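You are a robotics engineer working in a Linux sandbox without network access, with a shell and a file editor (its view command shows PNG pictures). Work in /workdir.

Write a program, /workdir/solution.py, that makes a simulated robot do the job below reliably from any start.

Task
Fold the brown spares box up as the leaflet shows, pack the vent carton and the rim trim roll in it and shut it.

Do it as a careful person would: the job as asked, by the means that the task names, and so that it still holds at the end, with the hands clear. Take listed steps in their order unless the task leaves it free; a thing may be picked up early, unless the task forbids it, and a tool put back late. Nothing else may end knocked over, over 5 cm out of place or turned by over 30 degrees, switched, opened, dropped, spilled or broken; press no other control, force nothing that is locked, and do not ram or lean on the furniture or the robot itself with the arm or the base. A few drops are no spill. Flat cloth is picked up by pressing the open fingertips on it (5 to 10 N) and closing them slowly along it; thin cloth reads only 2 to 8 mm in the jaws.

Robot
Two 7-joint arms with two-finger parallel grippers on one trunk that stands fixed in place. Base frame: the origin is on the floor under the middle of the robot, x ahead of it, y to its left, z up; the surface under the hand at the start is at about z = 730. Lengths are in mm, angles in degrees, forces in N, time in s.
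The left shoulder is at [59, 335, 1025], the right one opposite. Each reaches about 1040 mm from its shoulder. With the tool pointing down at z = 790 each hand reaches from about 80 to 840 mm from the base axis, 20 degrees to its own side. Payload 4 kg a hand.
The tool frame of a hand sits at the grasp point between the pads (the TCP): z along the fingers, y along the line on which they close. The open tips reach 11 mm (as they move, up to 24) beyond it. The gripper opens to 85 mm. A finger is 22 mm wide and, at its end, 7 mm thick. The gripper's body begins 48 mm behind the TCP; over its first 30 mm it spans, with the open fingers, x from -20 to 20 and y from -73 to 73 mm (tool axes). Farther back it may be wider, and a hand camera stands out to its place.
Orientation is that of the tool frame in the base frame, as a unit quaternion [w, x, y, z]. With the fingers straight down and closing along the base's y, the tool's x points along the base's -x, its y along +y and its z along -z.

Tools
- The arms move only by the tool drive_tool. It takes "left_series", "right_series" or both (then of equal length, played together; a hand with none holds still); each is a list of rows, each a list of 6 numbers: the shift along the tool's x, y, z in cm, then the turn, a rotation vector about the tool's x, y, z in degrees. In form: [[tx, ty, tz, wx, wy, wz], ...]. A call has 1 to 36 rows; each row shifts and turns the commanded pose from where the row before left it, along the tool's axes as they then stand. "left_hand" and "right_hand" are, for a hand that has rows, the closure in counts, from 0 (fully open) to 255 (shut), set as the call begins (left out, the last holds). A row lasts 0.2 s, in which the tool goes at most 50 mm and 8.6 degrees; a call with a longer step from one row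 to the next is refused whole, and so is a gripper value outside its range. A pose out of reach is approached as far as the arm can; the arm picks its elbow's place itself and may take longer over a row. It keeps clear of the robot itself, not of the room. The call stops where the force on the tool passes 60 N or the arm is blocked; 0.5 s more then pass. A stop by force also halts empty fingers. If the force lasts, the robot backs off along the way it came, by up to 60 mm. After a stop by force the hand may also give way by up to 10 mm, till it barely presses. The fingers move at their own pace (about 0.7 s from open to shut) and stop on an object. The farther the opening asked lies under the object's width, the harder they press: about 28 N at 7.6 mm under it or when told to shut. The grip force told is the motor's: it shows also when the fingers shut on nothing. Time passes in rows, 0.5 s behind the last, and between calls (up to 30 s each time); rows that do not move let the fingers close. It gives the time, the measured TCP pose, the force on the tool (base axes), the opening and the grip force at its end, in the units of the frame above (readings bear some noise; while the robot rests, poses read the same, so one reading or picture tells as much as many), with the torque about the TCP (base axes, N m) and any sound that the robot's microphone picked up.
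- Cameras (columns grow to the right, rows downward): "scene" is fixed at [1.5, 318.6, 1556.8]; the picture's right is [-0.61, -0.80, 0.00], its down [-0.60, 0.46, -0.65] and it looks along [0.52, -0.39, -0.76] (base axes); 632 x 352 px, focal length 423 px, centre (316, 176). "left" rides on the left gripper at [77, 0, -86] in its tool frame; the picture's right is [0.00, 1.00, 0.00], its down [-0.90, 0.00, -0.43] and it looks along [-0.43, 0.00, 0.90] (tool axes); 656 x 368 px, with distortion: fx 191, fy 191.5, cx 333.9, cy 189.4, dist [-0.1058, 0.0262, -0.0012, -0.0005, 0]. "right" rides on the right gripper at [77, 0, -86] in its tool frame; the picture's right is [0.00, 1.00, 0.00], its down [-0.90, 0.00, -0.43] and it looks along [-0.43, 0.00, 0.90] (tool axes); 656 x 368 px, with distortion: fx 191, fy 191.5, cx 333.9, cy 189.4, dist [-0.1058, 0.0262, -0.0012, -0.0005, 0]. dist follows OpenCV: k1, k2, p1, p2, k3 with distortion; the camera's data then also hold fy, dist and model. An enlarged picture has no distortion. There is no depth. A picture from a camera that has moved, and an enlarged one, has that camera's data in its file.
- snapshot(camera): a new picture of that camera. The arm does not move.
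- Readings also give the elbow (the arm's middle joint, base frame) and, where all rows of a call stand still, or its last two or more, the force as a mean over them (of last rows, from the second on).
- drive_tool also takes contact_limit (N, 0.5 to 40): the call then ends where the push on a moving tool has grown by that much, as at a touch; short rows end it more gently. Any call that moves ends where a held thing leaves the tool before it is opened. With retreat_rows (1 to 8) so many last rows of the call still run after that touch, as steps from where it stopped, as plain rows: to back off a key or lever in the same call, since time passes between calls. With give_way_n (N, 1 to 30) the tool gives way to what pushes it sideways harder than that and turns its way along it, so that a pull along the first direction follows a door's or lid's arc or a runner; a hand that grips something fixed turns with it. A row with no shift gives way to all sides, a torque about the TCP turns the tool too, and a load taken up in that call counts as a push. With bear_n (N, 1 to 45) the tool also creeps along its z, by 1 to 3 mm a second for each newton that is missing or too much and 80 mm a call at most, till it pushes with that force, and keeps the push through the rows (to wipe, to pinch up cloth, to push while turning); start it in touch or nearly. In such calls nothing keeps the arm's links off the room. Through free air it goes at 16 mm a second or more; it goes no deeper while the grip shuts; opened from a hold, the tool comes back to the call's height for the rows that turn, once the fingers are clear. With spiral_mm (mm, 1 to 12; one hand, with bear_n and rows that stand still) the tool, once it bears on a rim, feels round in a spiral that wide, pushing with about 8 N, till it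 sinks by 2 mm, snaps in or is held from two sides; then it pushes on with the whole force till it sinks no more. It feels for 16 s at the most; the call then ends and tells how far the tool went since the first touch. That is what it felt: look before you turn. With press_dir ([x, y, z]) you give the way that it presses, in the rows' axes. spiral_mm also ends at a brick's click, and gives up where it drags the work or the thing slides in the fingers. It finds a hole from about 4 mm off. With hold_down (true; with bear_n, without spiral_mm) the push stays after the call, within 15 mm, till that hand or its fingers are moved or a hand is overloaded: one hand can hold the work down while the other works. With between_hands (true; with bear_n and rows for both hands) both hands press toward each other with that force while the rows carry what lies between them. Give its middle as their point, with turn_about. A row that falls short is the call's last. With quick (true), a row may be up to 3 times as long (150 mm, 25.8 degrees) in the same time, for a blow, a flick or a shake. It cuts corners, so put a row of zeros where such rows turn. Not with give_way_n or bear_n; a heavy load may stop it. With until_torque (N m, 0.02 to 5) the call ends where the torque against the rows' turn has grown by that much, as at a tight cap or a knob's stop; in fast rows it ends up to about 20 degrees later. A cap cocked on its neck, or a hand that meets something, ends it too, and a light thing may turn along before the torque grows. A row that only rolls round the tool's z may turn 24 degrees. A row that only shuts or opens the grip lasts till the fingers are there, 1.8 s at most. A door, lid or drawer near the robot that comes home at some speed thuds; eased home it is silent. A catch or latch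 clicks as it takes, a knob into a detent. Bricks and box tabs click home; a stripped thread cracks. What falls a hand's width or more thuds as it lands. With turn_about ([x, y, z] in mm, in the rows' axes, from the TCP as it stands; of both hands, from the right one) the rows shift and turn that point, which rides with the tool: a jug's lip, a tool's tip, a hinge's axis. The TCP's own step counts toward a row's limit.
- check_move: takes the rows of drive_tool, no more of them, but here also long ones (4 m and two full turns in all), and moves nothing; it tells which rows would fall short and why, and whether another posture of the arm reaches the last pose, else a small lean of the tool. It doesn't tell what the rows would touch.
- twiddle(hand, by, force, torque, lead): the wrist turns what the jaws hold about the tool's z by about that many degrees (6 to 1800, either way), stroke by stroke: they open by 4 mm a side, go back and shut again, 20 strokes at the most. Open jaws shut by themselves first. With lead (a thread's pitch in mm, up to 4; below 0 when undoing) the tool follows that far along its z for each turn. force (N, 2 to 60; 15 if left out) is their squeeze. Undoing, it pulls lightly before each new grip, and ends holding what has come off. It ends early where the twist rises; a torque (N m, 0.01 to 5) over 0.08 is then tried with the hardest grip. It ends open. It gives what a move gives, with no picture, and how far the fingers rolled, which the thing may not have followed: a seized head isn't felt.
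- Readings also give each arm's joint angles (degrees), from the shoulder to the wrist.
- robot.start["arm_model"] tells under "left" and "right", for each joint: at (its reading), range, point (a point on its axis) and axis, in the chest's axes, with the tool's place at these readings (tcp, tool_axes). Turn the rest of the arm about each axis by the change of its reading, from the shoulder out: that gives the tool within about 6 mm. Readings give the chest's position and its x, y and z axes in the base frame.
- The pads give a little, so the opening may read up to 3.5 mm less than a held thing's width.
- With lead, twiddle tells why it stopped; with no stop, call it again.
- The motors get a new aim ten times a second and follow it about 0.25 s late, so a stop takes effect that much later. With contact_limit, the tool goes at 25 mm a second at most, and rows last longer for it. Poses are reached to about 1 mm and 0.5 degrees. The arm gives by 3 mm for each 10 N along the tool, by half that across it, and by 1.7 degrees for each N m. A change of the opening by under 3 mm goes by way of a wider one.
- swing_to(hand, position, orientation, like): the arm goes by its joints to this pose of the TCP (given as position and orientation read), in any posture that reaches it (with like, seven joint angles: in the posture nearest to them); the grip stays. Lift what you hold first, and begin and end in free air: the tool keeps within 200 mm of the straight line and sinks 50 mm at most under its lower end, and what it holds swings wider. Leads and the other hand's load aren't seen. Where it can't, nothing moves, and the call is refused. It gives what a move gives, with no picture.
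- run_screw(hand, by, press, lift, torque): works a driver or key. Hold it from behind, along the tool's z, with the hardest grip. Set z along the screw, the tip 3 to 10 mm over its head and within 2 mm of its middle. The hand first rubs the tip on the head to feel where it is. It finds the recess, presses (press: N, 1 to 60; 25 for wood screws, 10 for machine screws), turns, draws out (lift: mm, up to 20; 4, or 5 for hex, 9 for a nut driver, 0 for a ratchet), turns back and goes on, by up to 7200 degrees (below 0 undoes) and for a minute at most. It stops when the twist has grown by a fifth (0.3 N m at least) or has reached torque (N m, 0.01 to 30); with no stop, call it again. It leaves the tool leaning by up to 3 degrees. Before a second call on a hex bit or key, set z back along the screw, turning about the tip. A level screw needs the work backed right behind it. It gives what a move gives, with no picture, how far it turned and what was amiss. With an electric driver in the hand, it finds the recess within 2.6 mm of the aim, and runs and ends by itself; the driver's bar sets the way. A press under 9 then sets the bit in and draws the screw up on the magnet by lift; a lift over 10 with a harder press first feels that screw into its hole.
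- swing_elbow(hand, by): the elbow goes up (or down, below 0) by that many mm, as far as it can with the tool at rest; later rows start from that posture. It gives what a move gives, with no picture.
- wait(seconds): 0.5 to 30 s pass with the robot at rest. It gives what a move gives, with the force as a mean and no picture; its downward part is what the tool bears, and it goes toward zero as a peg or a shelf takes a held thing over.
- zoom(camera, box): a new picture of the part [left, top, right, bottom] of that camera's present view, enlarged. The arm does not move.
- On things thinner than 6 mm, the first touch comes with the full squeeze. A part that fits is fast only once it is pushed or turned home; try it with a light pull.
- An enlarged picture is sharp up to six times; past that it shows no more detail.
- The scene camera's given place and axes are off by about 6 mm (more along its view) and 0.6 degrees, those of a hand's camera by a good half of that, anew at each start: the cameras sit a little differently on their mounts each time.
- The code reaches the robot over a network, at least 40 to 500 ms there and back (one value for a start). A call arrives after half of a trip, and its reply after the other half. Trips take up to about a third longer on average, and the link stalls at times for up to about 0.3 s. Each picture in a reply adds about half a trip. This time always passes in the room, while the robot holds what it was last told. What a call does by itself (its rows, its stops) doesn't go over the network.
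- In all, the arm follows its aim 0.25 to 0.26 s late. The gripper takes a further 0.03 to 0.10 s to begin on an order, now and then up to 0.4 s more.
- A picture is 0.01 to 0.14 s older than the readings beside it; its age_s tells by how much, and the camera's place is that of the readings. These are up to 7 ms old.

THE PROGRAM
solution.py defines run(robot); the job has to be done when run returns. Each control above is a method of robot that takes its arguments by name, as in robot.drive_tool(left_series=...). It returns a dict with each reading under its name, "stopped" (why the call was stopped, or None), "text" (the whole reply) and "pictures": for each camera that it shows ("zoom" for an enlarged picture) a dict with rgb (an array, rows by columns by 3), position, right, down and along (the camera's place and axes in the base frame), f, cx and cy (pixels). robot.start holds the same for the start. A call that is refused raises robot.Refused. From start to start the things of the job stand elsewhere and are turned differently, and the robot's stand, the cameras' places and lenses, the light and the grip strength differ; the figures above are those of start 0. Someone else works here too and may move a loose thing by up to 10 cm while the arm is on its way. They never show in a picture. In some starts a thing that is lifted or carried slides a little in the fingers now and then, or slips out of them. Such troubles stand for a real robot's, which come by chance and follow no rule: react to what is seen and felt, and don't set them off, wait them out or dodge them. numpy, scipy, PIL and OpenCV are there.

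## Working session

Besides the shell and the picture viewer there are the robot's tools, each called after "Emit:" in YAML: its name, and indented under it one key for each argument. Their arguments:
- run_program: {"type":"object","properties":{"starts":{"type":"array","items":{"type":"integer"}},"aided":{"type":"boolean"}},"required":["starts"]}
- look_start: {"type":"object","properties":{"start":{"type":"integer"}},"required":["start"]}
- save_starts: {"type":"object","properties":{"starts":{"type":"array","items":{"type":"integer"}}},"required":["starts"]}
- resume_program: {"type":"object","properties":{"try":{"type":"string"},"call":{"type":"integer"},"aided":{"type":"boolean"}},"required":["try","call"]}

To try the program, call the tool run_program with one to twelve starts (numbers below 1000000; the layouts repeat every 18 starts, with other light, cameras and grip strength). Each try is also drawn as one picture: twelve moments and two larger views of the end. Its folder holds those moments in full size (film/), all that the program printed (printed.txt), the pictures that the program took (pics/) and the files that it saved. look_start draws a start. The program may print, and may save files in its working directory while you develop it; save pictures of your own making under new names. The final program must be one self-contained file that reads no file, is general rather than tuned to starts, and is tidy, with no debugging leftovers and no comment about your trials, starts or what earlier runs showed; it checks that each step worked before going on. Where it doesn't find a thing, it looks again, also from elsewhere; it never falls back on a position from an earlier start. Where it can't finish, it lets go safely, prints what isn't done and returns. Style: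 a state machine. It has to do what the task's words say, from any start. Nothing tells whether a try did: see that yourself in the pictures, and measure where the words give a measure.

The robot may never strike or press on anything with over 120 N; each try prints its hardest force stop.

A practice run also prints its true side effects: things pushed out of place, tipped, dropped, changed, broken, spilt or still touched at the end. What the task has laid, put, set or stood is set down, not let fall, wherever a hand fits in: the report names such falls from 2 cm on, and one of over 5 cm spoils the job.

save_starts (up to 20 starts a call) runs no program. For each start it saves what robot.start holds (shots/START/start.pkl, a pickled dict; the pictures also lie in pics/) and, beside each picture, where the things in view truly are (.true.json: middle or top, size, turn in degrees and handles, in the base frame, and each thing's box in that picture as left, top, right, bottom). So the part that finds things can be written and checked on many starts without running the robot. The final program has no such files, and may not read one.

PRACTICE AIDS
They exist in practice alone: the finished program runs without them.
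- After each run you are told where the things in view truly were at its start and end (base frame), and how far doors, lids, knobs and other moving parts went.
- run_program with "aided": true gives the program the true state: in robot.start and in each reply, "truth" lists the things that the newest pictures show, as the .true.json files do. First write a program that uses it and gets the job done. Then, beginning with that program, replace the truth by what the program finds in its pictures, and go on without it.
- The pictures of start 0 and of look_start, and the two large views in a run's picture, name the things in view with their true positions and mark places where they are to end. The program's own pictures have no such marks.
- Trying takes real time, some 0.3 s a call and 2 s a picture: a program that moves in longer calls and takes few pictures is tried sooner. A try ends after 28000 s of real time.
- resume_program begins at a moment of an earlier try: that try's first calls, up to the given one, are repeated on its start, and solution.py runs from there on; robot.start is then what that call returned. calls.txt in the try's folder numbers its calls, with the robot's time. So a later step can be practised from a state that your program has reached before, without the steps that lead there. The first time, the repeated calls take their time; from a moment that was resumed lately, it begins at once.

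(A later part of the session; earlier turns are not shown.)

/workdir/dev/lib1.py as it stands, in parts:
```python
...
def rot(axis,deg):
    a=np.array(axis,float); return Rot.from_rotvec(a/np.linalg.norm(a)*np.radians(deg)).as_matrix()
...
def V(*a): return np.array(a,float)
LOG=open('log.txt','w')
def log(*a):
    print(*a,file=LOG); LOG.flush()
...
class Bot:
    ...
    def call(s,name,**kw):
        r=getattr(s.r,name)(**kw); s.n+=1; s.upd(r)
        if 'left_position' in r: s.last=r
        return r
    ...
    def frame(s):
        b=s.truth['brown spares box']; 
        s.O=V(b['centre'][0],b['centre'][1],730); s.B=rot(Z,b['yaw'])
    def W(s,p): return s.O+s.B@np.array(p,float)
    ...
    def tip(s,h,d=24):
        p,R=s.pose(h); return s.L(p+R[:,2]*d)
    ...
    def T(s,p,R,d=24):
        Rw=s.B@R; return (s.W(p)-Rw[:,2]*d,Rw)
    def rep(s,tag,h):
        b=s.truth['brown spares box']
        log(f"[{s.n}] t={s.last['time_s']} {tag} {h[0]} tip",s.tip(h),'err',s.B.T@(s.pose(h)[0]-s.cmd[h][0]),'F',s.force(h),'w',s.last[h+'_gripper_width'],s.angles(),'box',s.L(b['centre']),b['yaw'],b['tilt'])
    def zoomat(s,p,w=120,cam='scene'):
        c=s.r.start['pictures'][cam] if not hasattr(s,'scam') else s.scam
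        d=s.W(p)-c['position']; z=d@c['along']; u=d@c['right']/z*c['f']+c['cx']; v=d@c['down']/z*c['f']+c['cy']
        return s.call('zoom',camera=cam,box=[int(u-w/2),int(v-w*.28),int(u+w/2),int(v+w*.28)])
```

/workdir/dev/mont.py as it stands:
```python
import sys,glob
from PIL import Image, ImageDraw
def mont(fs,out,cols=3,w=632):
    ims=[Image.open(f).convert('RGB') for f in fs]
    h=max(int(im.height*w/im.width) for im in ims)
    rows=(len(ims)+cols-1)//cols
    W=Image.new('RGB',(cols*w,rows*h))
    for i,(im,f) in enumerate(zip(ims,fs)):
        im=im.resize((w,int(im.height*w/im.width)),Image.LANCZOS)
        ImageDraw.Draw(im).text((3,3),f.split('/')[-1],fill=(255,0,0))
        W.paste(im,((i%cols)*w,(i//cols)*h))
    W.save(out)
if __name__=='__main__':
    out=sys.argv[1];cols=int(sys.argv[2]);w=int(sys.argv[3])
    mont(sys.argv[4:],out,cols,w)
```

```bash
cd /workdir; d=$(ls -d runs/* | tail -1); cat $d/log.txt | grep -v -E "joint|elbow|chest|ft_torque"; ls $d/pics
```

```text
dict_keys([])
[1] t=3.0 above r tip [150.1  -0.1  40.7] err [-1.9  0.   0.7] F [-0.1 -0.5 -0.7] w 0.0  box [0. 0. 1.] -162.0 0
[1] t=3.0 above l tip [-19.4 -41.7  38.8] err [ 0.5 -1.7 -1.2] F [-0.5 -0.2 -0.6] w 0.0  box [0. 0. 1.] -162.0 0
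[2] t=4.6 wait r tip [150.1  -0.1  40.7] err [-1.9  0.   0.7] F [0.9 0.4 0.4] w 0.0  box [0. 0. 1.] -162.0 0
[2] t=4.6 wait l tip [-18.8 -41.6  38.9] err [ 1.2 -1.6 -1.1] F [ 0.5 -0.5  1. ] w 0.0  box [0. 0. 1.] -162.0 0
[3] t=5.7 8 r tip [150.8   0.4   8.1] err [-1.3  0.4  0.1] F [-0.   0.9  0. ] w 0.0  box [0. 0. 1.] -162.0 0
   STOP stopped in row 8 (right hand): the force on the tool changed by as much as was asked; the commanded pose now lies on the row's line, as far along as the tool got
[4] t=8.0 touch r tip [151.4  -0.5   2.8] err [0. 0. 0.] F [ 1.2 -0.2  0.6] w 0.0  box [0. 0. 2.] -162.0 0
time_s: 8.0
left_position: [527.8, -92.0, 790.6]
left_orientation: [0.034, -0.152, 0.965, -0.213]
left_force: [-0.6, -0.3, -0.7]
left_gripper_width: 0.0
left_grasp_force: 22.2
right_position: [381.9, -193.3, 756.8]
right_orientation: [0.0, -0.156, 0.988, 0.0]
right_force: [-1.2, -0.2, 0.6]
right_gripper_width: 0.0
right_grasp_force: 17.8
stopped in row 8 (right hand): the force on the tool changed by as much as was asked; the commanded pose now lies on the row's line, as far along as the tool got
[5] t=9.3 zero r tip [151.3  -0.6   2.9] err [-0.  -0.1  0.1] F [-0.8 -0.4 -0.5] w 0.0  box [0. 0. 2.] -162.0 0
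[6] t=10.1 10 l tip [-20.3 -41.    9.8] err [-0.4 -1.  -0.3] F [-0.6 -0.4  0. ] w 0.0  box [0. 0. 2.] -162.0 0
[7] t=11.8 bear l tip [-20.6 -40.2   3.3] err [0. 0. 0.] F [ 1.4 -5.9 14.1] w 0.0  box [-1.   0.3  1. ] -162.0 0
time_s: 11.8
left_position: [529.9, -92.7, 755.0]
left_orientation: [0.036, -0.151, 0.964, -0.216]
left_force: [-3.2, 5.2, 14.1]
left_mean force: [-2.56, 2.79, 9.97]
left_still pressing with: 15
left_gripper_width: 0.0
left_grasp_force: 22.6
right_position: [381.7, -193.1, 757.0]
right_orientation: [0.0, -0.156, 0.988, 0.0]
right_force: [-0.1, 0.0, -0.4]
right_mean force: [0.19, 0.13, -0.15]
right_gripper_width: 0.0
right_grasp_force: 20.3
[10] t=13.0 up r tip [151.5  -0.7   3. ] err [ 0.1 -0.3 -0.3] F [-0.1  0.9  0.1] w 0.0  box [-0.6  1.3  1. ] -162.0 0
[11] t=13.9 up r tip [151.1   0.    3.2] err [-0.3  0.5 -0.6] F [ 0.3 -0.8 -0.6] w 0.0  box [-0.6  1.3  1. ] -162.0 0
[12] t=14.8 up r tip [151.4   0.7   4. ] err [ 0.1  1.2 -0.3] F [-0.2  0.4  0.5] w 0.0  box [-0.6  1.3  1. ] -162.0 0
[13] t=15.6 up r tip [151.6   1.4   5.2] err [0.2 1.9 0.4] F [ 0.2 -0.4 -0.3] w 0.0  box [-0.6  1.3  1. ] -162.0 0
000_left.json
000_left.png
000_right.json
000_right.png
000_scene.json
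000_scene.png
010_zoom.json
010_zoom.png
011_right.json
011_right.png
```

```bash
cd /workdir; d=$(ls -d runs/* | tail -1); python3 dev/mont.py m1.png 2 800 $d/pics/010_zoom.png $d/pics/011_right.png; python3 -c "
from PIL import Image
import glob
print(Image.open('$d/film.png').size,Image.open(sorted(glob.glob('$d/film/*'))[-1]).size)"
```

```text
(1280, 1000) (640, 400)
```

View /workdir/m1.png

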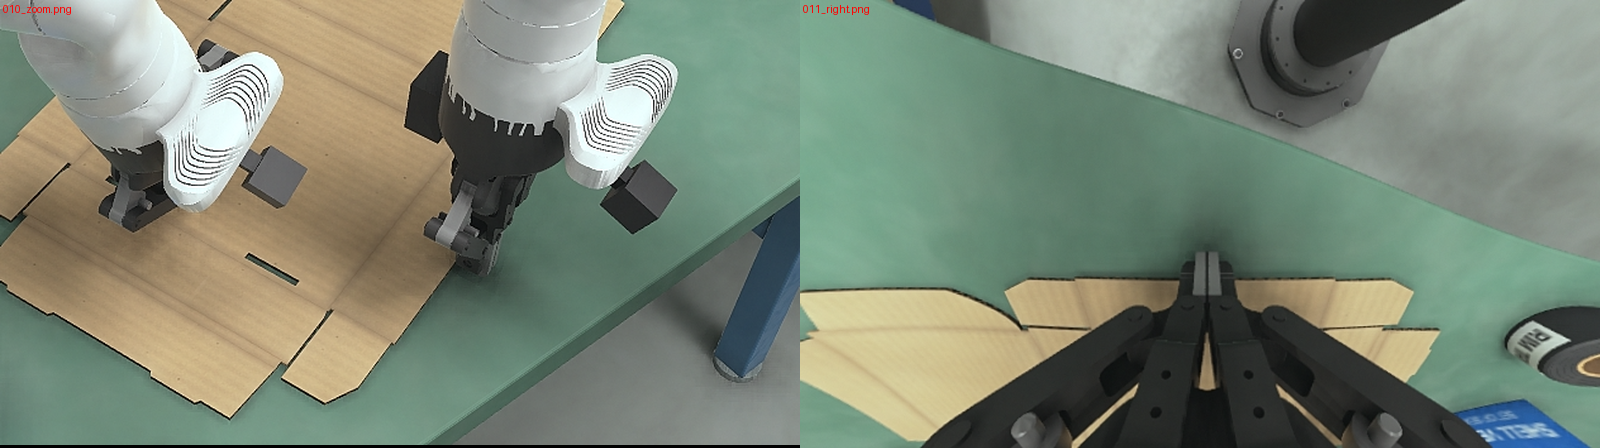

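View /workdir/runs/004_start0/film.png

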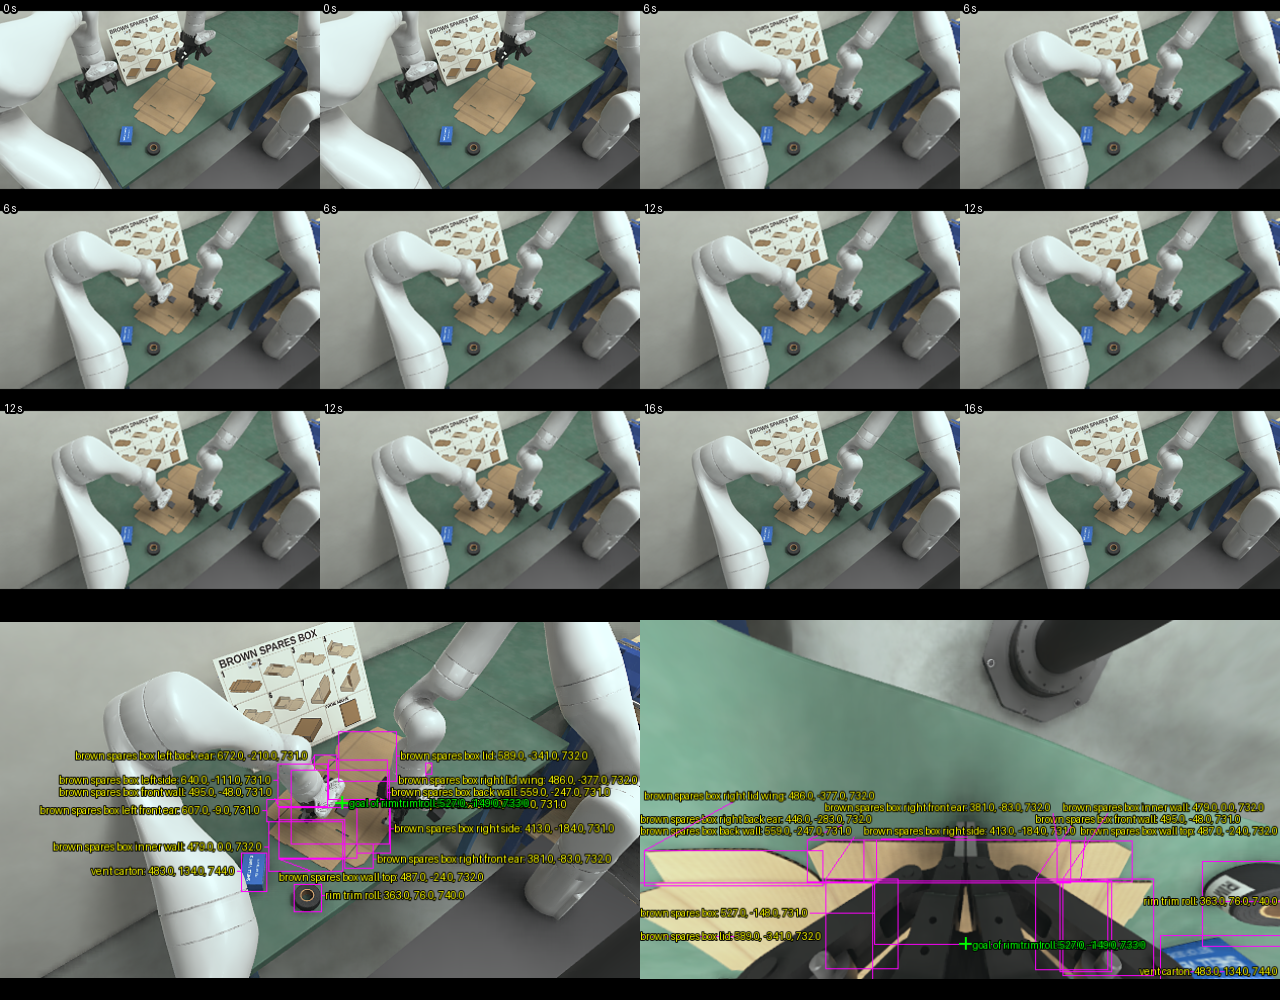

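```bash
cd /workdir; cat dev/lib1.py > solution.py; cat >> solution.py <<'E'
def run(robot):
    b=Bot(robot); b.frame()
    R0=np.diag([1.,-1,-1])
    RL=rot(X,25)@R0
    r=b.run({'right':[b.T([160,0,40],R0),b.T([160,0,7],R0)],'left':[b.T([-30,-40,150],RL),b.T([-30,-40,10],RL)]},{'left':255,'right':255})
    r=b.run({'right':[b.T([160,0,-5],R0)]},step=1,contact_limit=3); b.rep('touch','right')
    z0=b.tip('right')[2]
    r=b.run({'left':[b.cmd['left']]*5},bear_n=25,hold_down=True,press_dir=list(map(float,RL.T@-Z))); b.rep('bear','left')
    b.frame()
    r=b.run({'right':[b.T([160,0,z0+0.7],R0)]}); b.rep('up','right')
    r=b.run({'right':[b.T([145,0,z0+0.7],R0)]},step=1,contact_limit=4); b.rep('edge','right')
    x0=b.tip('right')[0]
    rr=45-1.0
    for th in [0,5,10,15,20,30,40,50,60,70]:
        t=np.radians(th)
        r=b.run({'right':[b.T([x0-45+rr*np.cos(t),0,z0+0.7+rr*np.sin(t)],R0)]},step=2); b.rep('th%d'%th,'right')
        if th in(20,50): b.zoomat([100,0,0],160)
    for x in [112,105,95,85,75,65]:
        z=30 if x>80 else 25
        r=b.run({'right':[b.T([x,0,z],R0)]},step=4); b.rep('x%d'%x,'right')
        r=b.run({'right':[b.T([145,0,30],R0)]},step=15); b.rep('   rel','right')
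        b.call('wait',seconds=3); b.rep('   wait','right')
    b.zoomat([100,0,0],160)
    b.call('wait',seconds=30); b.rep('   wait','right')
E
```

```text
(no output)
```

Emit:
run_program:
  starts: [0]
  aided: true

```text
start 0: the program ran to its end; ended at 106 s after 37 calls; force stops 0; side effects: spares box is still touched; picture: runs/005_start0/film.png
truly, at the start (base frame, mm): brown spares box middle [526.0, -147.0, 731.0], turned -162.0 degrees; vent carton middle [483.0, 134.0, 744.0], turned -38.0 degrees; brown spares box inside top [527.0, -148.0, 733.0], turned -162.0 degrees; rim trim roll middle [363.0, 76.0, 740.0], turned 39.0 degrees; brown spares box back wall middle [558.0, -246.0, 731.0], turned to -0.0 degrees (shut 90.0, open 0.0); brown spares box right back ear middle [445.0, -282.0, 731.0], turned to 0.0 degrees (shut 90.0, open 0.0); brown spares box right side middle [413.0, -183.0, 731.0], turned to 0.0 degrees (shut 90.0, open 0.0); brown spares box lid middle [589.0, -340.0, 731.0], turned to 0.0 degrees (shut 90.0, open 0.0); brown spares box right lid wing middle [486.0, -376.0, 731.0], turned to 0.0 degrees (shut 90.0, open 0.0); brown spares box front wall middle [494.0, -47.0, 731.0], turned to -0.0 degrees (shut 90.0, open 0.0); brown spares box left back ear middle [671.0, -209.0, 731.0], turned to 0.0 degrees (shut 90.0, open 0.0); brown spares box left side middle [640.0, -110.0, 731.0], turned to 0.0 degrees (shut 90.0, open 0.0); brown spares box right front ear middle [380.0, -82.0, 731.0], turned to -0.0 degrees (shut 90.0, open 0.0); brown spares box wall top middle [486.0, -23.0, 731.0], turned to -0.0 degrees (shut 90.0, open 0.0); brown spares box left lid wing middle [694.0, -309.0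, 731.0], turned to 0.0 degrees (shut 90.0, open 0.0); brown spares box inner wall middle [479.0, 1.0, 731.0], turned to 0.0 degrees (shut 90.0, open 0.0)
truly, at the end (base frame, mm): brown spares box middle [529.0, -150.0, 731.0], turned -162.0 degrees; vent carton middle [483.0, 134.0, 744.0], turned -38.0 degrees; brown spares box inside top [530.0, -151.0, 733.0], turned -162.0 degrees; rim trim roll middle [363.0, 76.0, 740.0], turned 39.0 degrees; brown spares box right side middle [416.0, -186.0, 732.0], turned to 1.1 degrees (shut 90.0, open 0.0); brown spares box front wall middle [498.0, -50.0, 732.0], turned to 0.0 degrees (shut 90.0, open 0.0); brown spares box wall top middle [490.0, -26.0, 732.0], turned to -0.0 degrees (shut 90.0, open 0.0); brown spares box left side middle [643.0, -114.0, 731.0], turned to 0.0 degrees (shut 90.0, open 0.0); brown spares box left front ear middle [610.0, -12.0, 732.0], turned to 0.0 degrees (shut 90.0, open 0.0); brown spares box inner wall middle [482.0, -2.0, 732.0], turned to -0.0 degrees (shut 90.0, open 0.0); brown spares box right back ear middle [448.0, -285.0, 732.0], turned to 0.0 degrees (shut 90.0, open 0.0); brown spares box right front ear middle [384.0, -84.0, 732.0], turned to -0.0 degrees (shut 90.0, open 0.0); brown spares box back wall middle [561.0, -249.0, 731.0], turned to 0.0 degrees (shut 90.0, open 0.0); brown spares box left back ear middle [674.0, -213.0, 732.0], turned to 0.0 degrees (shut 90.0, open 0.0); brown spares box right lid wing middle [488.0, -379.0, 732.0], turned to 0.0 degrees (shut 90.0, open 0.0); brown spares box lid middle [591.0, -344.0, 732.0], turned to -0.0 degrees (shut 90.0, open 0.0)
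truly, parts that move: brown spares box back wall turns from 90 (shut) to 0 (open) degrees: -0 at the start, -0 to -0 on the way, 0 at the end; brown spares box right back ear turns from 90 (shut) to 0 (open) degrees: 0 at the start, 0 to 0 on the way, 0 at the end; brown spares box right side turns from 90 (shut) to 0 (open) degrees: 0 at the start, 0 to 1.2 on the way, 1.1 at the end; brown spares box lid turns from 90 (shut) to 0 (open) degrees: 0 at the start, 0 to 0 on the way, -0 at the end; brown spares box right lid wing turns from 90 (shut) to 0 (open) degrees: 0 at the start, 0 to 0 on the way, 0 at the end; brown spares box front wall turns from 90 (shut) to 0 (open) degrees: -0 at the start, -0 to -0 on the way, 0 at the end; brown spares box left back ear turns from 90 (shut) to 0 (open) degrees: 0 at the start, 0 to 0 on the way, 0 at the end; brown spares box left side turns from 90 (shut) to 0 (open) degrees: 0 at the start, 0 to 0 on the way, 0 at the end
```

```bash
cd /workdir; d=$(ls -d runs/* | tail -1); cat $d/log.txt | cut -c1-200; python3 dev/mont.py m1.png 3 632 $d/pics/*zoom.png
```

```text
   STOP stopped in row 10 (right hand): the force on the tool changed by as much as was asked; the commanded pose now lies on the row's line, as far along as the tool got
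[2] t=5.5 touch r tip [159.6   0.1  -0.1] err [0. 0. 0.] F [0.8 0.4 0.6] w 0.0  box [0. 0. 1.] -162.0 0
[3] t=7.2 bear l tip [-31.  -40.5   3. ] err [0. 0. 0.] F [ 4.2 -6.8 23.8] w 0.0  box [-1.6  1.6  1. ] -162.0 0
[4] t=8.1 up r tip [160.1  -0.7   0.5] err [-0.  -0.8 -0.1] F [0.2 0.8 0.6] w 0.0  box [0. 0. 1.] -162.0 0
   STOP stopped in row 9 (right hand): the force on the tool changed by as much as was asked; the commanded pose now lies on the row's line, as far along as the tool got
[5] t=10.6 edge r tip [154.1  -0.8  -0.1] err [0. 0. 0.] F [ 1.2 -0.2  3.5] w 0.0  box [0. 0. 1.] -162.0 0
[6] t=11.4 th0 r tip [152.5   0.2   0.4] err [-0.7  0.2 -0.2] F [1.3 0.  0.2] w 0.0  box [0. 0. 1.] -162.0 0
[7] t=12.5 th5 r tip [152.5   0.5   3.6] err [-0.5  0.4 -0.8] F [ 1.5 -0.3  0.9] w 0.0 RS=1 box [0. 0. 1.] -162.0 0
[8] t=13.6 th10 r tip [151.9   1.5   7.3] err [-0.6  1.5 -0.9] F [-0.   0.9 -0.2] w 0.0 RS=1 box [0. 0. 1.] -162.0 0
[9] t=14.6 th15 r tip [151.3   1.6  11.6] err [-0.4  1.6 -0.4] F [-1.4 -0.6  0.5] w 0.0 RS=1 box [0. 0. 1.] -162.0 0
[10] t=15.6 th20 r tip [148.9   1.4  15.9] err [-1.6  1.4  0.3] F [-0.3 -1.  -0.5] w 0.0 RS=1 box [0. 0. 1.] -162.0 0
[12] t=17.3 th30 r tip [146.4   0.2  21.9] err [-0.9  0.2 -0.7] F [1.6 0.6 1.2] w 0.0 RS=1 box [0. 0. 1.] -162.0 0
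[13] t=18.8 th40 r tip [142.3   0.2  29.1] err [-0.6  0.2  0.2] F [ 0.1  0.6 -0.1] w 0.0 RS=1 box [0. 0. 1.] -162.0 0
[14] t=20.2 th50 r tip [136.3   0.5  35.3] err [-1.2  0.4  1. ] F [-0.7  0.  -0.7] w 0.0 RS=1 box [0. 0. 1.] -162.0 0
[16] t=21.9 th60 r tip [131.1   0.4  38.9] err [-0.1  0.3  0.2] F [-0.3  0.4  0.2] w 0.0 RS=1 box [0.3 1.  1. ] -162.0 0
[17] t=23.5 th70 r tip [124.2   0.4  42.3] err [-0.   0.4  0.4] F [0.3 0.1 0.4] w 0.0 RS=1 box [0.3 1.  1. ] -162.0 0
[18] t=25.1 x112 r tip [111.9   0.2  30. ] err [-0.2  0.2  0. ] F [ 0.1  0.4 -0.2] w 0.0 RS=1 box [0.3 1.  1. ] -162.0 0
[19] t=26.5    rel r tip [145.1   0.2  29.8] err [-0.   0.2 -0.2] F [-1.   1.3  0.4] w 0.0 RS=1 box [0.3 1.  1. ] -162.0 0
[20] t=30.1    wait r tip [145.    0.1  29.6] err [-0.1  0.  -0.4] F [ 0.1  0.4 -0.2] w 0.0 RS=1 box [0.3 1.  1. ] -162.0 0
[21] t=32.8 x105 r tip [105.5  -0.2  29.8] err [ 0.4 -0.3 -0.2] F [ 0.3 -0.2  0.6] w 0.0 RS=1 box [0.3 1.  1. ] -162.0 0
[22] t=34.1    rel r tip [145.7   0.8  30.2] err [0.7 0.7 0.2] F [-0.2  0.2  0.2] w 0.0 RS=1 box [0.3 1.  1. ] -162.0 0
[23] t=37.7    wait r tip [145.4   0.5  30.2] err [0.3 0.4 0.2] F [ 0.5 -0.5  0.3] w 0.0 RS=1 box [0.3 1.  1. ] -162.0 0
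[24] t=41.0 x95 r tip [95.4  0.1 29.2] err [ 0.3  0.1 -0.8] F [ 0.7 -0.5 -1. ] w 0.0 RS=1 box [-0.6  1.3  1. ] -162.0 0
[25] t=42.6    rel r tip [145.5   1.7  30.6] err [0.4 1.6 0.6] F [-0.9 -0.1  0.2] w 0.0 RS=1 box [-0.6  1.3  1. ] -162.0 0
[26] t=46.2    wait r tip [145.6   1.4  30.8] err [0.6 1.4 0.8] F [0.  0.  0.1] w 0.0 RS=1 box [-0.6  1.3  1. ] -162.0 0
[27] t=49.8 x85 r tip [84.8  0.8 28.9] err [-0.3  0.8 -1.1] F [0.4 0.3 0.3] w 0.0 RS=1 box [-0.6  1.3  1. ] -162.0 0
[28] t=51.3    rel r tip [145.6   2.   29. ] err [ 0.5  1.9 -1. ] F [-0.   0.3  0.4] w 0.0 RS=1 box [-0.6  1.3  1. ] -162.0 0
[29] t=55.0    wait r tip [145.5   1.5  29.2] err [ 0.5  1.4 -0.8] F [-0.4 -1.   0.7] w 0.0 RS=1 box [-0.6  1.3  1. ] -162.0 0
[30] t=59.2 x75 r tip [75.8  0.6 25. ] err [0.7 0.5 0. ] F [ 1.  -0.7 -0.3] w 0.0 RS=1 box [-0.6  1.3  1. ] -162.0 0
[31] t=60.9    rel r tip [145.9   0.7  29. ] err [ 0.8  0.6 -1. ] F [-0.1  0.9  0.8] w 0.0 RS=1 box [-0.6  1.3  1. ] -162.0 0
[32] t=64.6    wait r tip [145.6   0.4  28.8] err [ 0.5  0.3 -1.2] F [0.2 0.  0. ] w 0.0 RS=1 box [-0.6  1.3  1. ] -162.0 0
[33] t=69.5 x65 r tip [65.4  0.7 25.9] err [0.3 0.7 0.9] F [-0.1  0.   0.4] w 0.0 RS=1 box [-0.6  1.3  1. ] -162.0 0
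[34] t=71.5    rel r tip [143.7   1.3  31.1] err [-1.3  1.2  1.1] F [ 0.4 -0.   0.2] w 0.0 RS=1 box [-0.3  2.2  1. ] -162.0 0
[35] t=75.2    wait r tip [143.7   0.9  30.9] err [-1.3  0.8  0.9] F [-0.8  0.2 -0.1] w 0.0 RS=1 box [-0.3  2.2  1. ] -162.0 0
[37] t=106.0    wait r tip [143.6   1.   30.9] err [-1.4  0.9  0.9] F [ 0.4 -0.4  0.6] w 0.0 RS=1 box [-0.3  2.2  1. ] -162.0 0
```

View /workdir/m1.png

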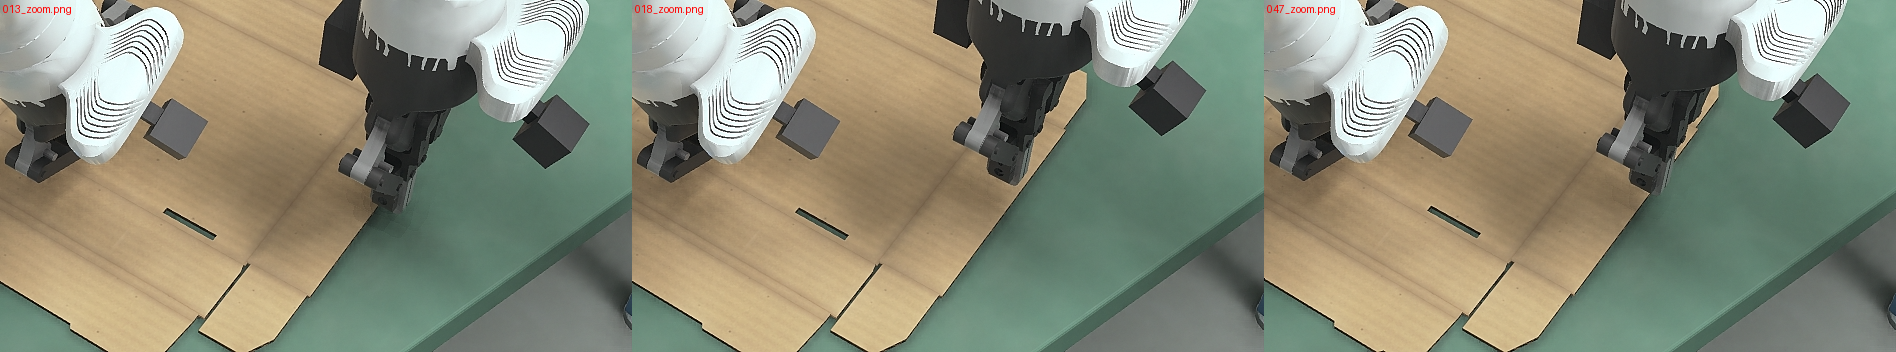

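```bash
cd /workdir; cat dev/lib1.py > solution.py; cat >> solution.py <<'E'
def run(robot):
    b=Bot(robot); b.frame()
    R0=np.diag([1.,-1,-1])
    RL=rot(X,15)@R0
    r=b.run({'right':[b.T([158,0,40],R0),b.T([158,0,5],R0)],'left':[b.T([-30,-40,150],RL),b.T([-30,-40,10],RL)]},{'left':255,'right':255})
    r=b.run({'left':[b.cmd['left']]*5},bear_n=25,hold_down=True,press_dir=list(map(float,RL.T@-Z))); b.rep('bear','left')
    b.frame()
    r=b.run({'right':[b.T([156,0,1.0],R0)]}); b.rep('up','right')
    pd=list(map(float,R0.T@-X))
    r=b.run({'right':[b.cmd['right']]*3},bear_n=8,press_dir=pd); b.rep('edge','right')
    last=0
    for th in [5,10,15,20,30,40,50,60]:
        t=np.radians(th);t0=np.radians(last);last=th
        p,R=b.cmd['right']
        r=b.run({'right':[(p+b.B@V(45*(np.cos(t)-np.cos(t0)),0,45*(np.sin(t)-np.sin(t0))),R)]},step=2,bear_n=8 if th<35 else 4,press_dir=pd); b.rep('th%d'%th,'right')
        if th in(20,50): b.zoomat([100,0,0],160)
        if b.tip('right')[0]<120: break
    for x in [112,105,95,85,75,65]:
        z=30 if x>80 else 22
        r=b.run({'right':[b.T([x,0,z],R0)]},step=4); b.rep('x%d'%x,'right')
        r=b.run({'right':[b.T([145,0,30],R0)]},step=15); b.rep('   rel','right')
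    b.zoomat([100,0,0],160)
    b.call('wait',seconds=30); b.rep('   wait','right')
E
```

```text
(no output)
```

Emit:
run_program:
  starts: [0]
  aided: true

```text
start 0: the program ran to its end; ended at 73 s after 24 calls; force stops 0; side effects: spares box is still touched; picture: runs/006_start0/film.png
truly, at the start (base frame, mm): brown spares box middle [526.0, -147.0, 731.0], turned -162.0 degrees; vent carton middle [483.0, 134.0, 744.0], turned -38.0 degrees; brown spares box inside top [527.0, -148.0, 733.0], turned -162.0 degrees; rim trim roll middle [363.0, 76.0, 740.0], turned 39.0 degrees; brown spares box back wall middle [558.0, -246.0, 731.0], turned to -0.0 degrees (shut 90.0, open 0.0); brown spares box right back ear middle [445.0, -282.0, 731.0], turned to 0.0 degrees (shut 90.0, open 0.0); brown spares box right side middle [413.0, -183.0, 731.0], turned to 0.0 degrees (shut 90.0, open 0.0); brown spares box lid middle [589.0, -340.0, 731.0], turned to 0.0 degrees (shut 90.0, open 0.0); brown spares box right lid wing middle [486.0, -376.0, 731.0], turned to 0.0 degrees (shut 90.0, open 0.0); brown spares box front wall middle [494.0, -47.0, 731.0], turned to -0.0 degrees (shut 90.0, open 0.0); brown spares box left back ear middle [671.0, -209.0, 731.0], turned to 0.0 degrees (shut 90.0, open 0.0); brown spares box left side middle [640.0, -110.0, 731.0], turned to 0.0 degrees (shut 90.0, open 0.0); brown spares box right front ear middle [380.0, -82.0, 731.0], turned to -0.0 degrees (shut 90.0, open 0.0); brown spares box wall top middle [486.0, -23.0, 731.0], turned to -0.0 degrees (shut 90.0, open 0.0); brown spares box left lid wing middle [694.0, -309.0, 731.0], turned to 0.0 degrees (shut 90.0, open 0.0); brown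 spares box inner wall middle [479.0, 1.0, 731.0], turned to 0.0 degrees (shut 90.0, open 0.0)
truly, at the end (base frame, mm): brown spares box middle [531.0, -150.0, 731.0], turned -162.0 degrees; vent carton middle [483.0, 134.0, 744.0], turned -38.0 degrees; brown spares box inside top [532.0, -151.0, 733.0], turned -162.0 degrees; rim trim roll middle [363.0, 76.0, 740.0], turned 39.0 degrees; brown spares box right side middle [418.0, -186.0, 731.0], turned to 0.0 degrees (shut 90.0, open 0.0); brown spares box front wall middle [499.0, -50.0, 732.0], turned to 0.0 degrees (shut 90.0, open 0.0); brown spares box wall top middle [491.0, -26.0, 732.0], turned to -0.0 degrees (shut 90.0, open 0.0); brown spares box left side middle [644.0, -113.0, 731.0], turned to 0.0 degrees (shut 90.0, open 0.0); brown spares box left front ear middle [611.0, -11.0, 732.0], turned to 0.0 degrees (shut 90.0, open 0.0); brown spares box inner wall middle [483.0, -2.0, 732.0], turned to -0.0 degrees (shut 90.0, open 0.0); brown spares box right front ear middle [385.0, -85.0, 732.0], turned to 0.0 degrees (shut 90.0, open 0.0); brown spares box right back ear middle [450.0, -285.0, 732.0], turned to 0.0 degrees (shut 90.0, open 0.0); brown spares box back wall middle [563.0, -249.0, 731.0], turned to 0.0 degrees (shut 90.0, open 0.0); brown spares box left back ear middle [676.0, -211.0, 732.0], turned to 0.0 degrees (shut 90.0, open 0.0); brown spares box right lid wing middle [491.0, -379.0, 732.0], turned to -0.0 degrees (shut 90.0, open 0.0); brown spares box lid middle [594.0, -343.0, 732.0], turned to -0.0 degrees (shut 90.0, open 0.0)
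truly, parts that move: brown spares box back wall turns from 90 (shut) to 0 (open) degrees: -0 at the start, -0 to -0 on the way, 0 at the end; brown spares box right back ear turns from 90 (shut) to 0 (open) degrees: 0 at the start, 0 to 0 on the way, 0 at the end; brown spares box right side turns from 90 (shut) to 0 (open) degrees: 0 at the start, 0 to 7.7 on the way, 0 at the end; brown spares box lid turns from 90 (shut) to 0 (open) degrees: 0 at the start, 0 to 0 on the way, -0 at the end; brown spares box right lid wing turns from 90 (shut) to 0 (open) degrees: 0 at the start, 0 to 0 on the way, -0 at the end; brown spares box front wall turns from 90 (shut) to 0 (open) degrees: -0 at the start, -0 to -0 on the way, 0 at the end; brown spares box left back ear turns from 90 (shut) to 0 (open) degrees: 0 at the start, 0 to 0 on the way, 0 at the end; brown spares box left side turns from 90 (shut) to 0 (open) degrees: 0 at the start, 0 to 0 on the way, 0 at the end
```

```bash
cd /workdir; d=$(ls -d runs/* | tail -1); cat $d/log.txt | cut -c1-200; python3 dev/mont.py m1.png 3 632 $d/pics/*zoom.png
```

```text
[2] t=4.6 bear l tip [-30.4 -40.9   2.8] err [0. 0. 0.] F [ 4.  -8.2 24.2] w 0.0  box [-0.6  1.3  1. ] -162.0 0
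[3] t=5.5 up r tip [154.8  -0.4   1.5] err [-1.3 -0.3  0.5] F [ 0.6 -0.5 -0.1] w 0.0  box [0. 0. 1.] -162.0 0
[4] t=6.7 edge r tip [150.8   1.4   1. ] err [0. 0. 0.] F [6.4 1.8 2.5] w 0.0  box [-1.9  0.6  1. ] -162.0 0
[5] t=7.8 th5 r tip [150.4   1.4   4. ] err [0. 0. 0.] F [ 6.2  2.  -0.7] w 0.0 RS=4 box [-1.9  0.6  1. ] -162.0 0
[6] t=8.9 th10 r tip [149.1   1.7   7.4] err [0. 0. 0.] F [ 6.8  2.4 -0.8] w 0.0 RS=8 box [-2.9  0.9  1. ] -162.0 0
[7] t=9.9 th15 r tip [142.7   0.2  12.6] err [0. 0. 0.] F [ 0.8  0.3 -0.3] w 0.0  box [-2.9  0.9  1. ] -162.0 0
[8] t=11.0 th20 r tip [135.1   0.   16.9] err [0. 0. 0.] F [ 0.3  0.  -0.4] w 0.0  box [-2.5  1.9  1. ] -162.0 0
[10] t=12.7 th30 r tip [117.8  -0.3  23.5] err [0. 0. 0.] F [0.4 0.2 0.1] w 0.0  box [-3.5  2.2  1. ] -162.0 0
[11] t=13.9 x112 r tip [111.3  -0.3  30.6] err [-0.6 -0.2  0.6] F [ 0.  -0.6  0.6] w 0.0  box [-3.5  2.2  1. ] -162.0 0
[12] t=15.2    rel r tip [145.1   0.1  30.9] err [0.1 0.1 0.9] F [0.7 0.1 0.2] w 0.0  box [-3.5  2.2  1. ] -162.0 0
[13] t=17.9 x105 r tip [104.8   0.1  30.4] err [-0.2  0.1  0.4] F [ 0.   0.7 -0.3] w 0.0  box [-3.5  2.2  1. ] -162.0 0
[14] t=19.2    rel r tip [144.4  -0.4  29.7] err [-0.5 -0.4 -0.3] F [-0.6 -1.5  0.1] w 0.0  box [-3.5  2.2  1. ] -162.0 0
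[15] t=22.5 x95 r tip [96.5  0.3 31.5] err [1.5 0.4 1.5] F [-0.1  0.4  0.6] w 0.0  box [-3.5  2.2  1. ] -162.0 0
[16] t=23.9    rel r tip [146.6   0.6  30.5] err [1.7 0.6 0.5] F [ 0.5 -0.1  0.2] w 0.0  box [-3.5  2.2  1. ] -162.0 0
[17] t=27.6 x85 r tip [85.7  0.1 31.3] err [0.7 0.1 1.3] F [-0.8 -0.4 -0.5] w 0.0  box [-3.5  2.2  1. ] -162.0 0
[18] t=29.2    rel r tip [144.8  -0.9  30. ] err [-0.2 -0.9  0. ] F [ 0.   0.  -0.5] w 0.0  box [-3.5  2.2  1. ] -162.0 0
[19] t=33.5 x75 r tip [75.3  1.4 23.4] err [0.3 1.5 1.4] F [-0.5  0.2 -0.7] w 0.0  box [-3.5  2.2  1. ] -162.0 0
[20] t=35.2    rel r tip [145.6  -0.8  30.8] err [ 0.7 -0.9  0.8] F [-0.2 -1.   0.4] w 0.0  box [-3.5  2.2  1. ] -162.0 0
[21] t=40.0 x65 r tip [66.6  1.3 23.6] err [1.7 1.4 1.6] F [1.3 1.7 0.7] w 0.0  box [-3.5  2.2  1. ] -162.0 0
[22] t=41.9    rel r tip [146.   -0.2  31.3] err [ 1.1 -0.3  1.3] F [0.1 1.1 1. ] w 0.0  box [-3.5  2.2  1. ] -162.0 0
[24] t=72.7    wait r tip [145.8  -0.5  31.2] err [ 0.9 -0.5  1.2] F [ 0.5  0.6 -0.7] w 0.0  box [-3.2  3.1  1. ] -162.0 0
```

View /workdir/m1.png

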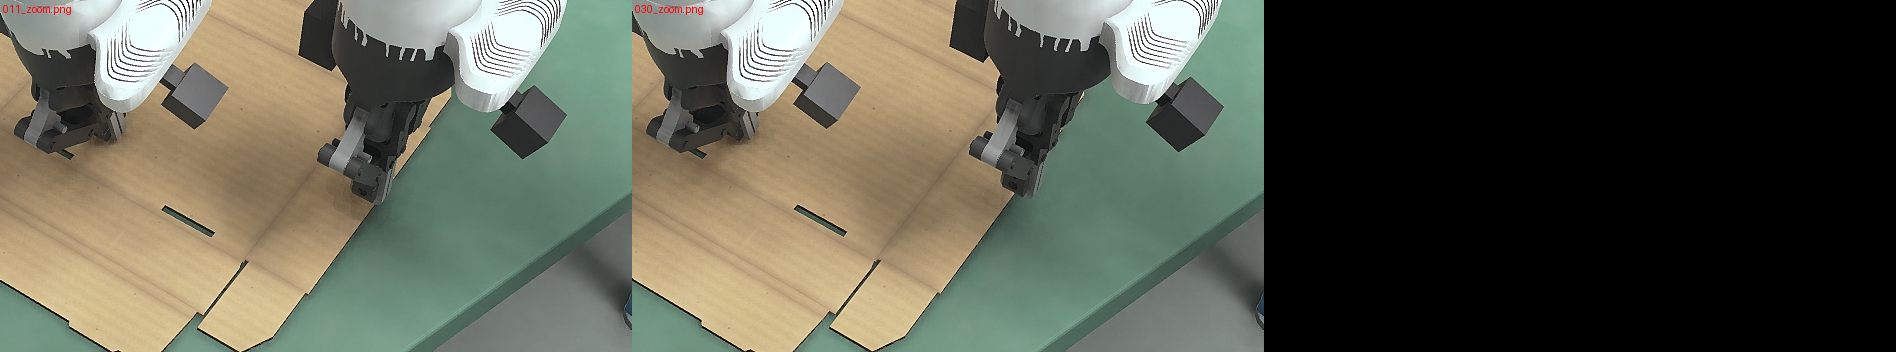

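```bash
cd /workdir; cat dev/lib1.py > solution.py; cat >> solution.py <<'E'
def run(robot):
    b=Bot(robot); b.frame()
    R0=np.diag([1.,-1,-1])
    RL=rot(X,15)@R0
    r=b.run({'right':[b.T([158,0,40],R0),b.T([158,0,5],R0)],'left':[b.T([-30,-40,150],RL),b.T([-30,-40,10],RL)]},{'left':255,'right':255})
    r=b.run({'left':[b.cmd['left']]*5},bear_n=30,hold_down=True,press_dir=list(map(float,RL.T@-Z))); b.rep('bear','left')
    def ang(): return b.truth['brown spares box right side']['now']
    for lean,F,st,z0 in [(0,8,8,-0.3),(4,8,8,-0.3),(-2,8,8,-0.3),(0,12,4,-0.3)]:
        b.frame()
        R=rot(Y,-lean)@R0   # lean>0: top toward the box
        log('--- lean',lean,F,st,z0)
        dz=11*abs(np.sin(np.radians(lean)))
        r=b.run({'right':[b.T([156,0,30],R),b.T([156,0,4],R)]})
        r=b.run({'right':[b.T([156,0,z0+dz],R)]},step=2); b.rep('down','right')
        pd=list(map(float,R.T@-X))
        r=b.run({'right':[b.cmd['right']]*3},bear_n=F,press_dir=pd); b.rep('edge','right')
        p,Rw=b.cmd['right']
        way=[(p+b.B@V(45*(np.cos(t)-1),0,45*np.sin(t)),Rw) for t in np.radians(np.arange(st,24.1,st))]
        r=b.run({'right':way},bear_n=F,press_dir=pd); b.rep('arc','right')
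        if ang()>15:
            for th in [35,45,55]:
                t=np.radians(th);t0=np.radians(ang())
                p,Rw=b.cmd['right']
                r=b.run({'right':[(p+b.B@V(45*(np.cos(t)-np.cos(t0))-1,0,45*(np.sin(t)-np.sin(t0))-1),Rw)]},step=4); b.rep('th%d'%th,'right')
                if ang()<15: break
            b.zoomat([100,0,0],160)
        if ang()>15: break
    for x in [112,105,95,85,75,65]:
        z=30 if x>80 else 22
        if ang()<15: break
        r=b.run({'right':[b.T([x,0,z],R0)]},step=4); b.rep('x%d'%x,'right')
        r=b.run({'right':[b.T([148,0,20],R0)]},step=15); b.rep('   rel','right')
    b.zoomat([100,0,0],160)
    b.call('wait',seconds=30); b.rep('   wait','right')
E
```

```text
(no output)
```

Emit:
run_program:
  starts: [0]
  aided: true

```text
start 0: the program ran to its end; ended at 58 s after 22 calls; force stops 0; side effects: spares box is still touched; picture: runs/007_start0/film.png
truly, at the start (base frame, mm): brown spares box middle [526.0, -147.0, 731.0], turned -162.0 degrees; vent carton middle [483.0, 134.0, 744.0], turned -38.0 degrees; brown spares box inside top [527.0, -148.0, 733.0], turned -162.0 degrees; rim trim roll middle [363.0, 76.0, 740.0], turned 39.0 degrees; brown spares box back wall middle [558.0, -246.0, 731.0], turned to -0.0 degrees (shut 90.0, open 0.0); brown spares box right back ear middle [445.0, -282.0, 731.0], turned to 0.0 degrees (shut 90.0, open 0.0); brown spares box right side middle [413.0, -183.0, 731.0], turned to 0.0 degrees (shut 90.0, open 0.0); brown spares box lid middle [589.0, -340.0, 731.0], turned to 0.0 degrees (shut 90.0, open 0.0); brown spares box right lid wing middle [486.0, -376.0, 731.0], turned to 0.0 degrees (shut 90.0, open 0.0); brown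 spares box front wall middle [494.0, -47.0, 731.0], turned to -0.0 degrees (shut 90.0, open 0.0); brown spares box left back ear middle [671.0, -209.0, 731.0], turned to 0.0 degrees (shut 90.0, open 0.0); brown spares box left side middle [640.0, -110.0, 731.0], turned to 0.0 degrees (shut 90.0, open 0.0); brown spares box right front ear middle [380.0, -82.0, 731.0], turned to -0.0 degrees (shut 90.0, open 0.0); brown spares box wall top middle [486.0, -23.0, 731.0], turned to -0.0 degrees (shut 90.0, open 0.0); brown spares box left lid wing middle [694.0, -309.0, 731.0], turned to 0.0 degrees (shut 90.0, open 0.0); brown spares box inner wall middle [479.0, 1.0, 731.0], turned to 0.0 degrees (shut 90.0, open 0.0)
truly, at the end (base frame, mm): brown spares box middle [534.0, -150.0, 731.0], turned -161.0 degrees; vent carton middle [483.0, 134.0, 744.0], turned -38.0 degrees; brown spares box inside top [534.0, -152.0, 733.0], turned -161.0 degrees; rim trim roll middle [363.0, 76.0, 740.0], turned 39.0 degrees; brown spares box right side middle [421.0, -188.0, 733.0], turned to 5.0 degrees (shut 90.0, open 0.0); brown spares box front wall middle [500.0, -52.0, 732.0], turned to 0.0 degrees (shut 90.0, open 0.0); brown spares box wall top middle [492.0, -27.0, 732.0], turned to -0.0 degrees (shut 90.0, open 0.0); brown spares box left side middle [647.0, -112.0, 731.0], turned to 0.1 degrees (shut 90.0, open 0.0); brown spares box left front ear middle [612.0, -11.0, 732.0], turned to 0.0 degrees (shut 90.0, open 0.0); brown spares box inner wall middle [484.0, -3.0, 732.0], turned to -0.0 degrees (shut 90.0, open 0.0); brown spares box right front ear middle [387.0, -87.0, 733.0], turned to 0.0 degrees (shut 90.0, open 0.0); brown spares box right back ear middle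 [454.0, -287.0, 733.0], turned to 0.0 degrees (shut 90.0, open 0.0); brown spares box back wall middle [567.0, -249.0, 731.0], turned to 0.0 degrees (shut 90.0, open 0.0); brown spares box left back ear middle [679.0, -211.0, 732.0], turned to 0.0 degrees (shut 90.0, open 0.0); brown spares box right lid wing middle [496.0, -381.0, 732.0], turned to 0.0 degrees (shut 90.0, open 0.0); brown spares box lid middle [598.0, -343.0, 732.0], turned to -0.0 degrees (shut 90.0, open 0.0)
truly, parts that move: brown spares box back wall turns from 90 (shut) to 0 (open) degrees: -0 at the start, -0 to -0 on the way, 0 at the end; brown spares box right back ear turns from 90 (shut) to 0 (open) degrees: 0 at the start, 0 to 0 on the way, 0 at the end; brown spares box right side turns from 90 (shut) to 0 (open) degrees: 0 at the start, 0 to 18.1 on the way, 5 at the end; brown spares box lid turns from 90 (shut) to 0 (open) degrees: 0 at the start, 0 to 0 on the way, -0 at the end; brown spares box right lid wing turns from 90 (shut) to 0 (open) degrees: 0 at the start, 0 to 0 on the way, 0 at the end; brown spares box front wall turns from 90 (shut) to 0 (open) degrees: -0 at the start, -0 to -0 on the way, 0 at the end; brown spares box left back ear turns from 90 (shut) to 0 (open) degrees: 0 at the start, 0 to 0 on the way, 0 at the end; brown spares box left side turns from 90 (shut) to 0 (open) degrees: 0 at the start, 0 to 0.1 on the way, 0.1 at the end
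```

```bash
cd /workdir; d=$(ls -d runs/* | tail -1); cat $d/log.txt | cut -c1-200; python3 dev/mont.py m1.png 3 632 $d/pics/*zoom.png
```

```text
[2] t=4.6 bear l tip [-30.9 -40.4   2.7] err [0. 0. 0.] F [ 4.  -9.  28.2] w 0.0  box [-0.6  1.3  1. ] -162.0 0
--- lean 0 8 8 -0.3
[4] t=6.9 down r tip [155.3  -1.4   0.2] err [-0.7 -1.4  0.5] F [ 0.3  0.3 -0.8] w 0.0  box [-1.   0.3  1. ] -162.0 0
[5] t=8.2 edge r tip [151.4  -0.6  -0.2] err [0. 0. 0.] F [6.1 0.9 2.9] w 0.0  box [-1.   0.3  1. ] -162.0 0
[6] t=9.4 arc r tip [143.2  -1.   18.5] err [0. 0. 0.] F [-0.4  0.2  0.1] w 0.0  box [-2.5  1.9  1. ] -162.0 0
--- lean 4 8 8 -0.3
[8] t=11.6 down r tip [154.8   0.5   0.4] err [-1.1  0.5 -0. ] F [-0.6  0.7  1.5] w 0.0  box [0. 0. 1.] -162.0 0
[9] t=12.8 edge r tip [152.8   0.1   0.6] err [0. 0. 0.] F [7.7 0.  4.6] w 0.0  box [0. 0. 1.] -162.0 0
[10] t=14.0 arc r tip [144.1  -0.2  18. ] err [0. 0. 0.] F [ 0.  -0.6  0.6] w 0.0  box [0. 0. 1.] -162.0 0
--- lean -2 8 8 -0.3
[12] t=17.6 down r tip [155.2   1.1   0.3] err [-0.8  1.1  0.2] F [-1.9 -0.   4. ] w 0.0  box [0. 0. 1.] -162.0 0
[13] t=18.9 edge r tip [152.    1.4   0.2] err [0. 0. 0.] F [ 4.1 -0.2  6.9] w 0.0  box [-1.   0.3  1. ] -162.0 0
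[14] t=20.1 arc r tip [144.    1.6  16.7] err [0. 0. 0.] F [ 0.4  0.6 -0.1] w 0.0  box [-0.6  1.3  1. ] -162.0 0
--- lean 0 12 4 -0.3
[16] t=22.4 down r tip [155.1  -0.5   0. ] err [-0.8 -0.5  0.3] F [-0.3  0.7  0.4] w 0.0  box [0. 0. 1.] -162.0 0
[17] t=23.6 edge r tip [151.4   0.3   0.6] err [0. 0. 0.] F [10.7  0.3  3.3] w 0.0  box [-1.   0.3  1. ] -162.0 0
[18] t=25.5 arc r tip [147.2   0.9  16.4] err [0. 0. 0.] F [11.1  0.1 -1.5] w 0.0 RS=18 box [-1.9  0.6  1. ] -161.0 0
[19] t=26.9 th35 r tip [131.3  -0.6  28.4] err [-8.5 -1.4  1.2] F [-0.4 -0.9 -0.4] w 0.0 RS=5 box [-2.9  0.9  1. ] -161.0 0
[22] t=58.0    wait r tip [131.7  -0.9  28.7] err [-8.1 -1.6  1.5] F [0.2 0.9 0.1] w 0.0 RS=5 box [-2.9  0.9  1. ] -161.0 0
```

```bash
cd /workdir; sed -i 's/t={s.last\[.time_s.\]}/t={s.last["time_s"]}\/{time.time()-T0:.0f}/; s/^LOG=open/T0=time.time();LOG=open/' dev/lib1.py; sed -i "s/{s.last\"time_s\"}//" dev/lib1.py; grep -n 'def rep' -A2 dev/lib1.py; cat dev/lib1.py > solution.py; cat >> solution.py <<'E'
def run(robot):
    b=Bot(robot); b.frame()
    R0=np.diag([1.,-1,-1])
    RL=rot(X,15)@R0
    r=b.run({'right':[b.T([60,100,40],R0),b.T([60,100,6],R0)],'left':[b.T([-50,-50,150],RL),b.T([-50,-50,10],RL)]},{'left':255,'right':255})
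    r=b.run({'left':[b.cmd['left']]*5},bear_n=35,hold_down=True,press_dir=list(map(float,RL.T@-Z))); b.rep('bear','left')
    for z in [2,0,-2]:
        r=b.run({'right':[b.T([60,100,z],R0)]}); b.rep('z%d'%z,'right')
    for x in [58,55,50,45]:
        r=b.run({'right':[b.T([x,100,0],R0)]},step=2); b.rep('x%d'%x,'right')
    def ang(): return b.truth['brown spares box right side']['now']
    b.frame()
    # open hand, tool y along box -x or +x
    R=rot(Y,4)@rot(Z,90)@R0
    log(R)
    def TP(p,R): # p: inner bottom corner of the outer finger
        s=np.sign(R[0,1]); return (b.W(np.array(p,float)-R[:,2]*11-R[:,1]*s*42.6),b.B@R)
    r=b.run({'right':[b.T([60,100,30],R0),TP([146,30,20],R),TP([146,30,4],R)]},{'right':0}); b.rep('open','right')
    r=b.run({'right':[TP([146,30,-3],R)]},step=1,contact_limit=3); b.rep('down','right')
    b.call('snapshot',camera='right')
    pd=list(map(float,R.T@-X)); F=8
    r=b.run({'right':[b.cmd['right']]*3},bear_n=F,press_dir=pd); b.rep('edge','right')
    last=0
    for th in [8,16,24,32,40]:
        t=np.radians(th);t0=np.radians(last);last=th
        p,Rw=b.cmd['right']
        r=b.run({'right':[(p+b.B@V(45*(np.cos(t)-np.cos(t0)),0,45*(np.sin(t)-np.sin(t0))),Rw)]},step=4,bear_n=F,press_dir=pd); b.rep('th%d'%th,'right')
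        if ang()<th/2: break
        if th==16: b.call('zoom',camera='right',box=[164,130,492,314])
    b.call('zoom',camera='right',box=[164,130,492,314])
E
```

```text
74:    def rep(s,tag,h):
75-        b=s.truth['brown spares box']
76-        log(f"[{s.n}] t={s.last["time_s"]}/{time.time()-T0:.0f} {tag} {h[0]} tip",s.tip(h),'err',s.B.T@(s.pose(h)[0]-s.cmd[h][0]),'F',s.force(h),'w',s.last[h+'_gripper_width'],s.angles(),'box',s.L(b['centre']),b['yaw'],b['tilt'])
```

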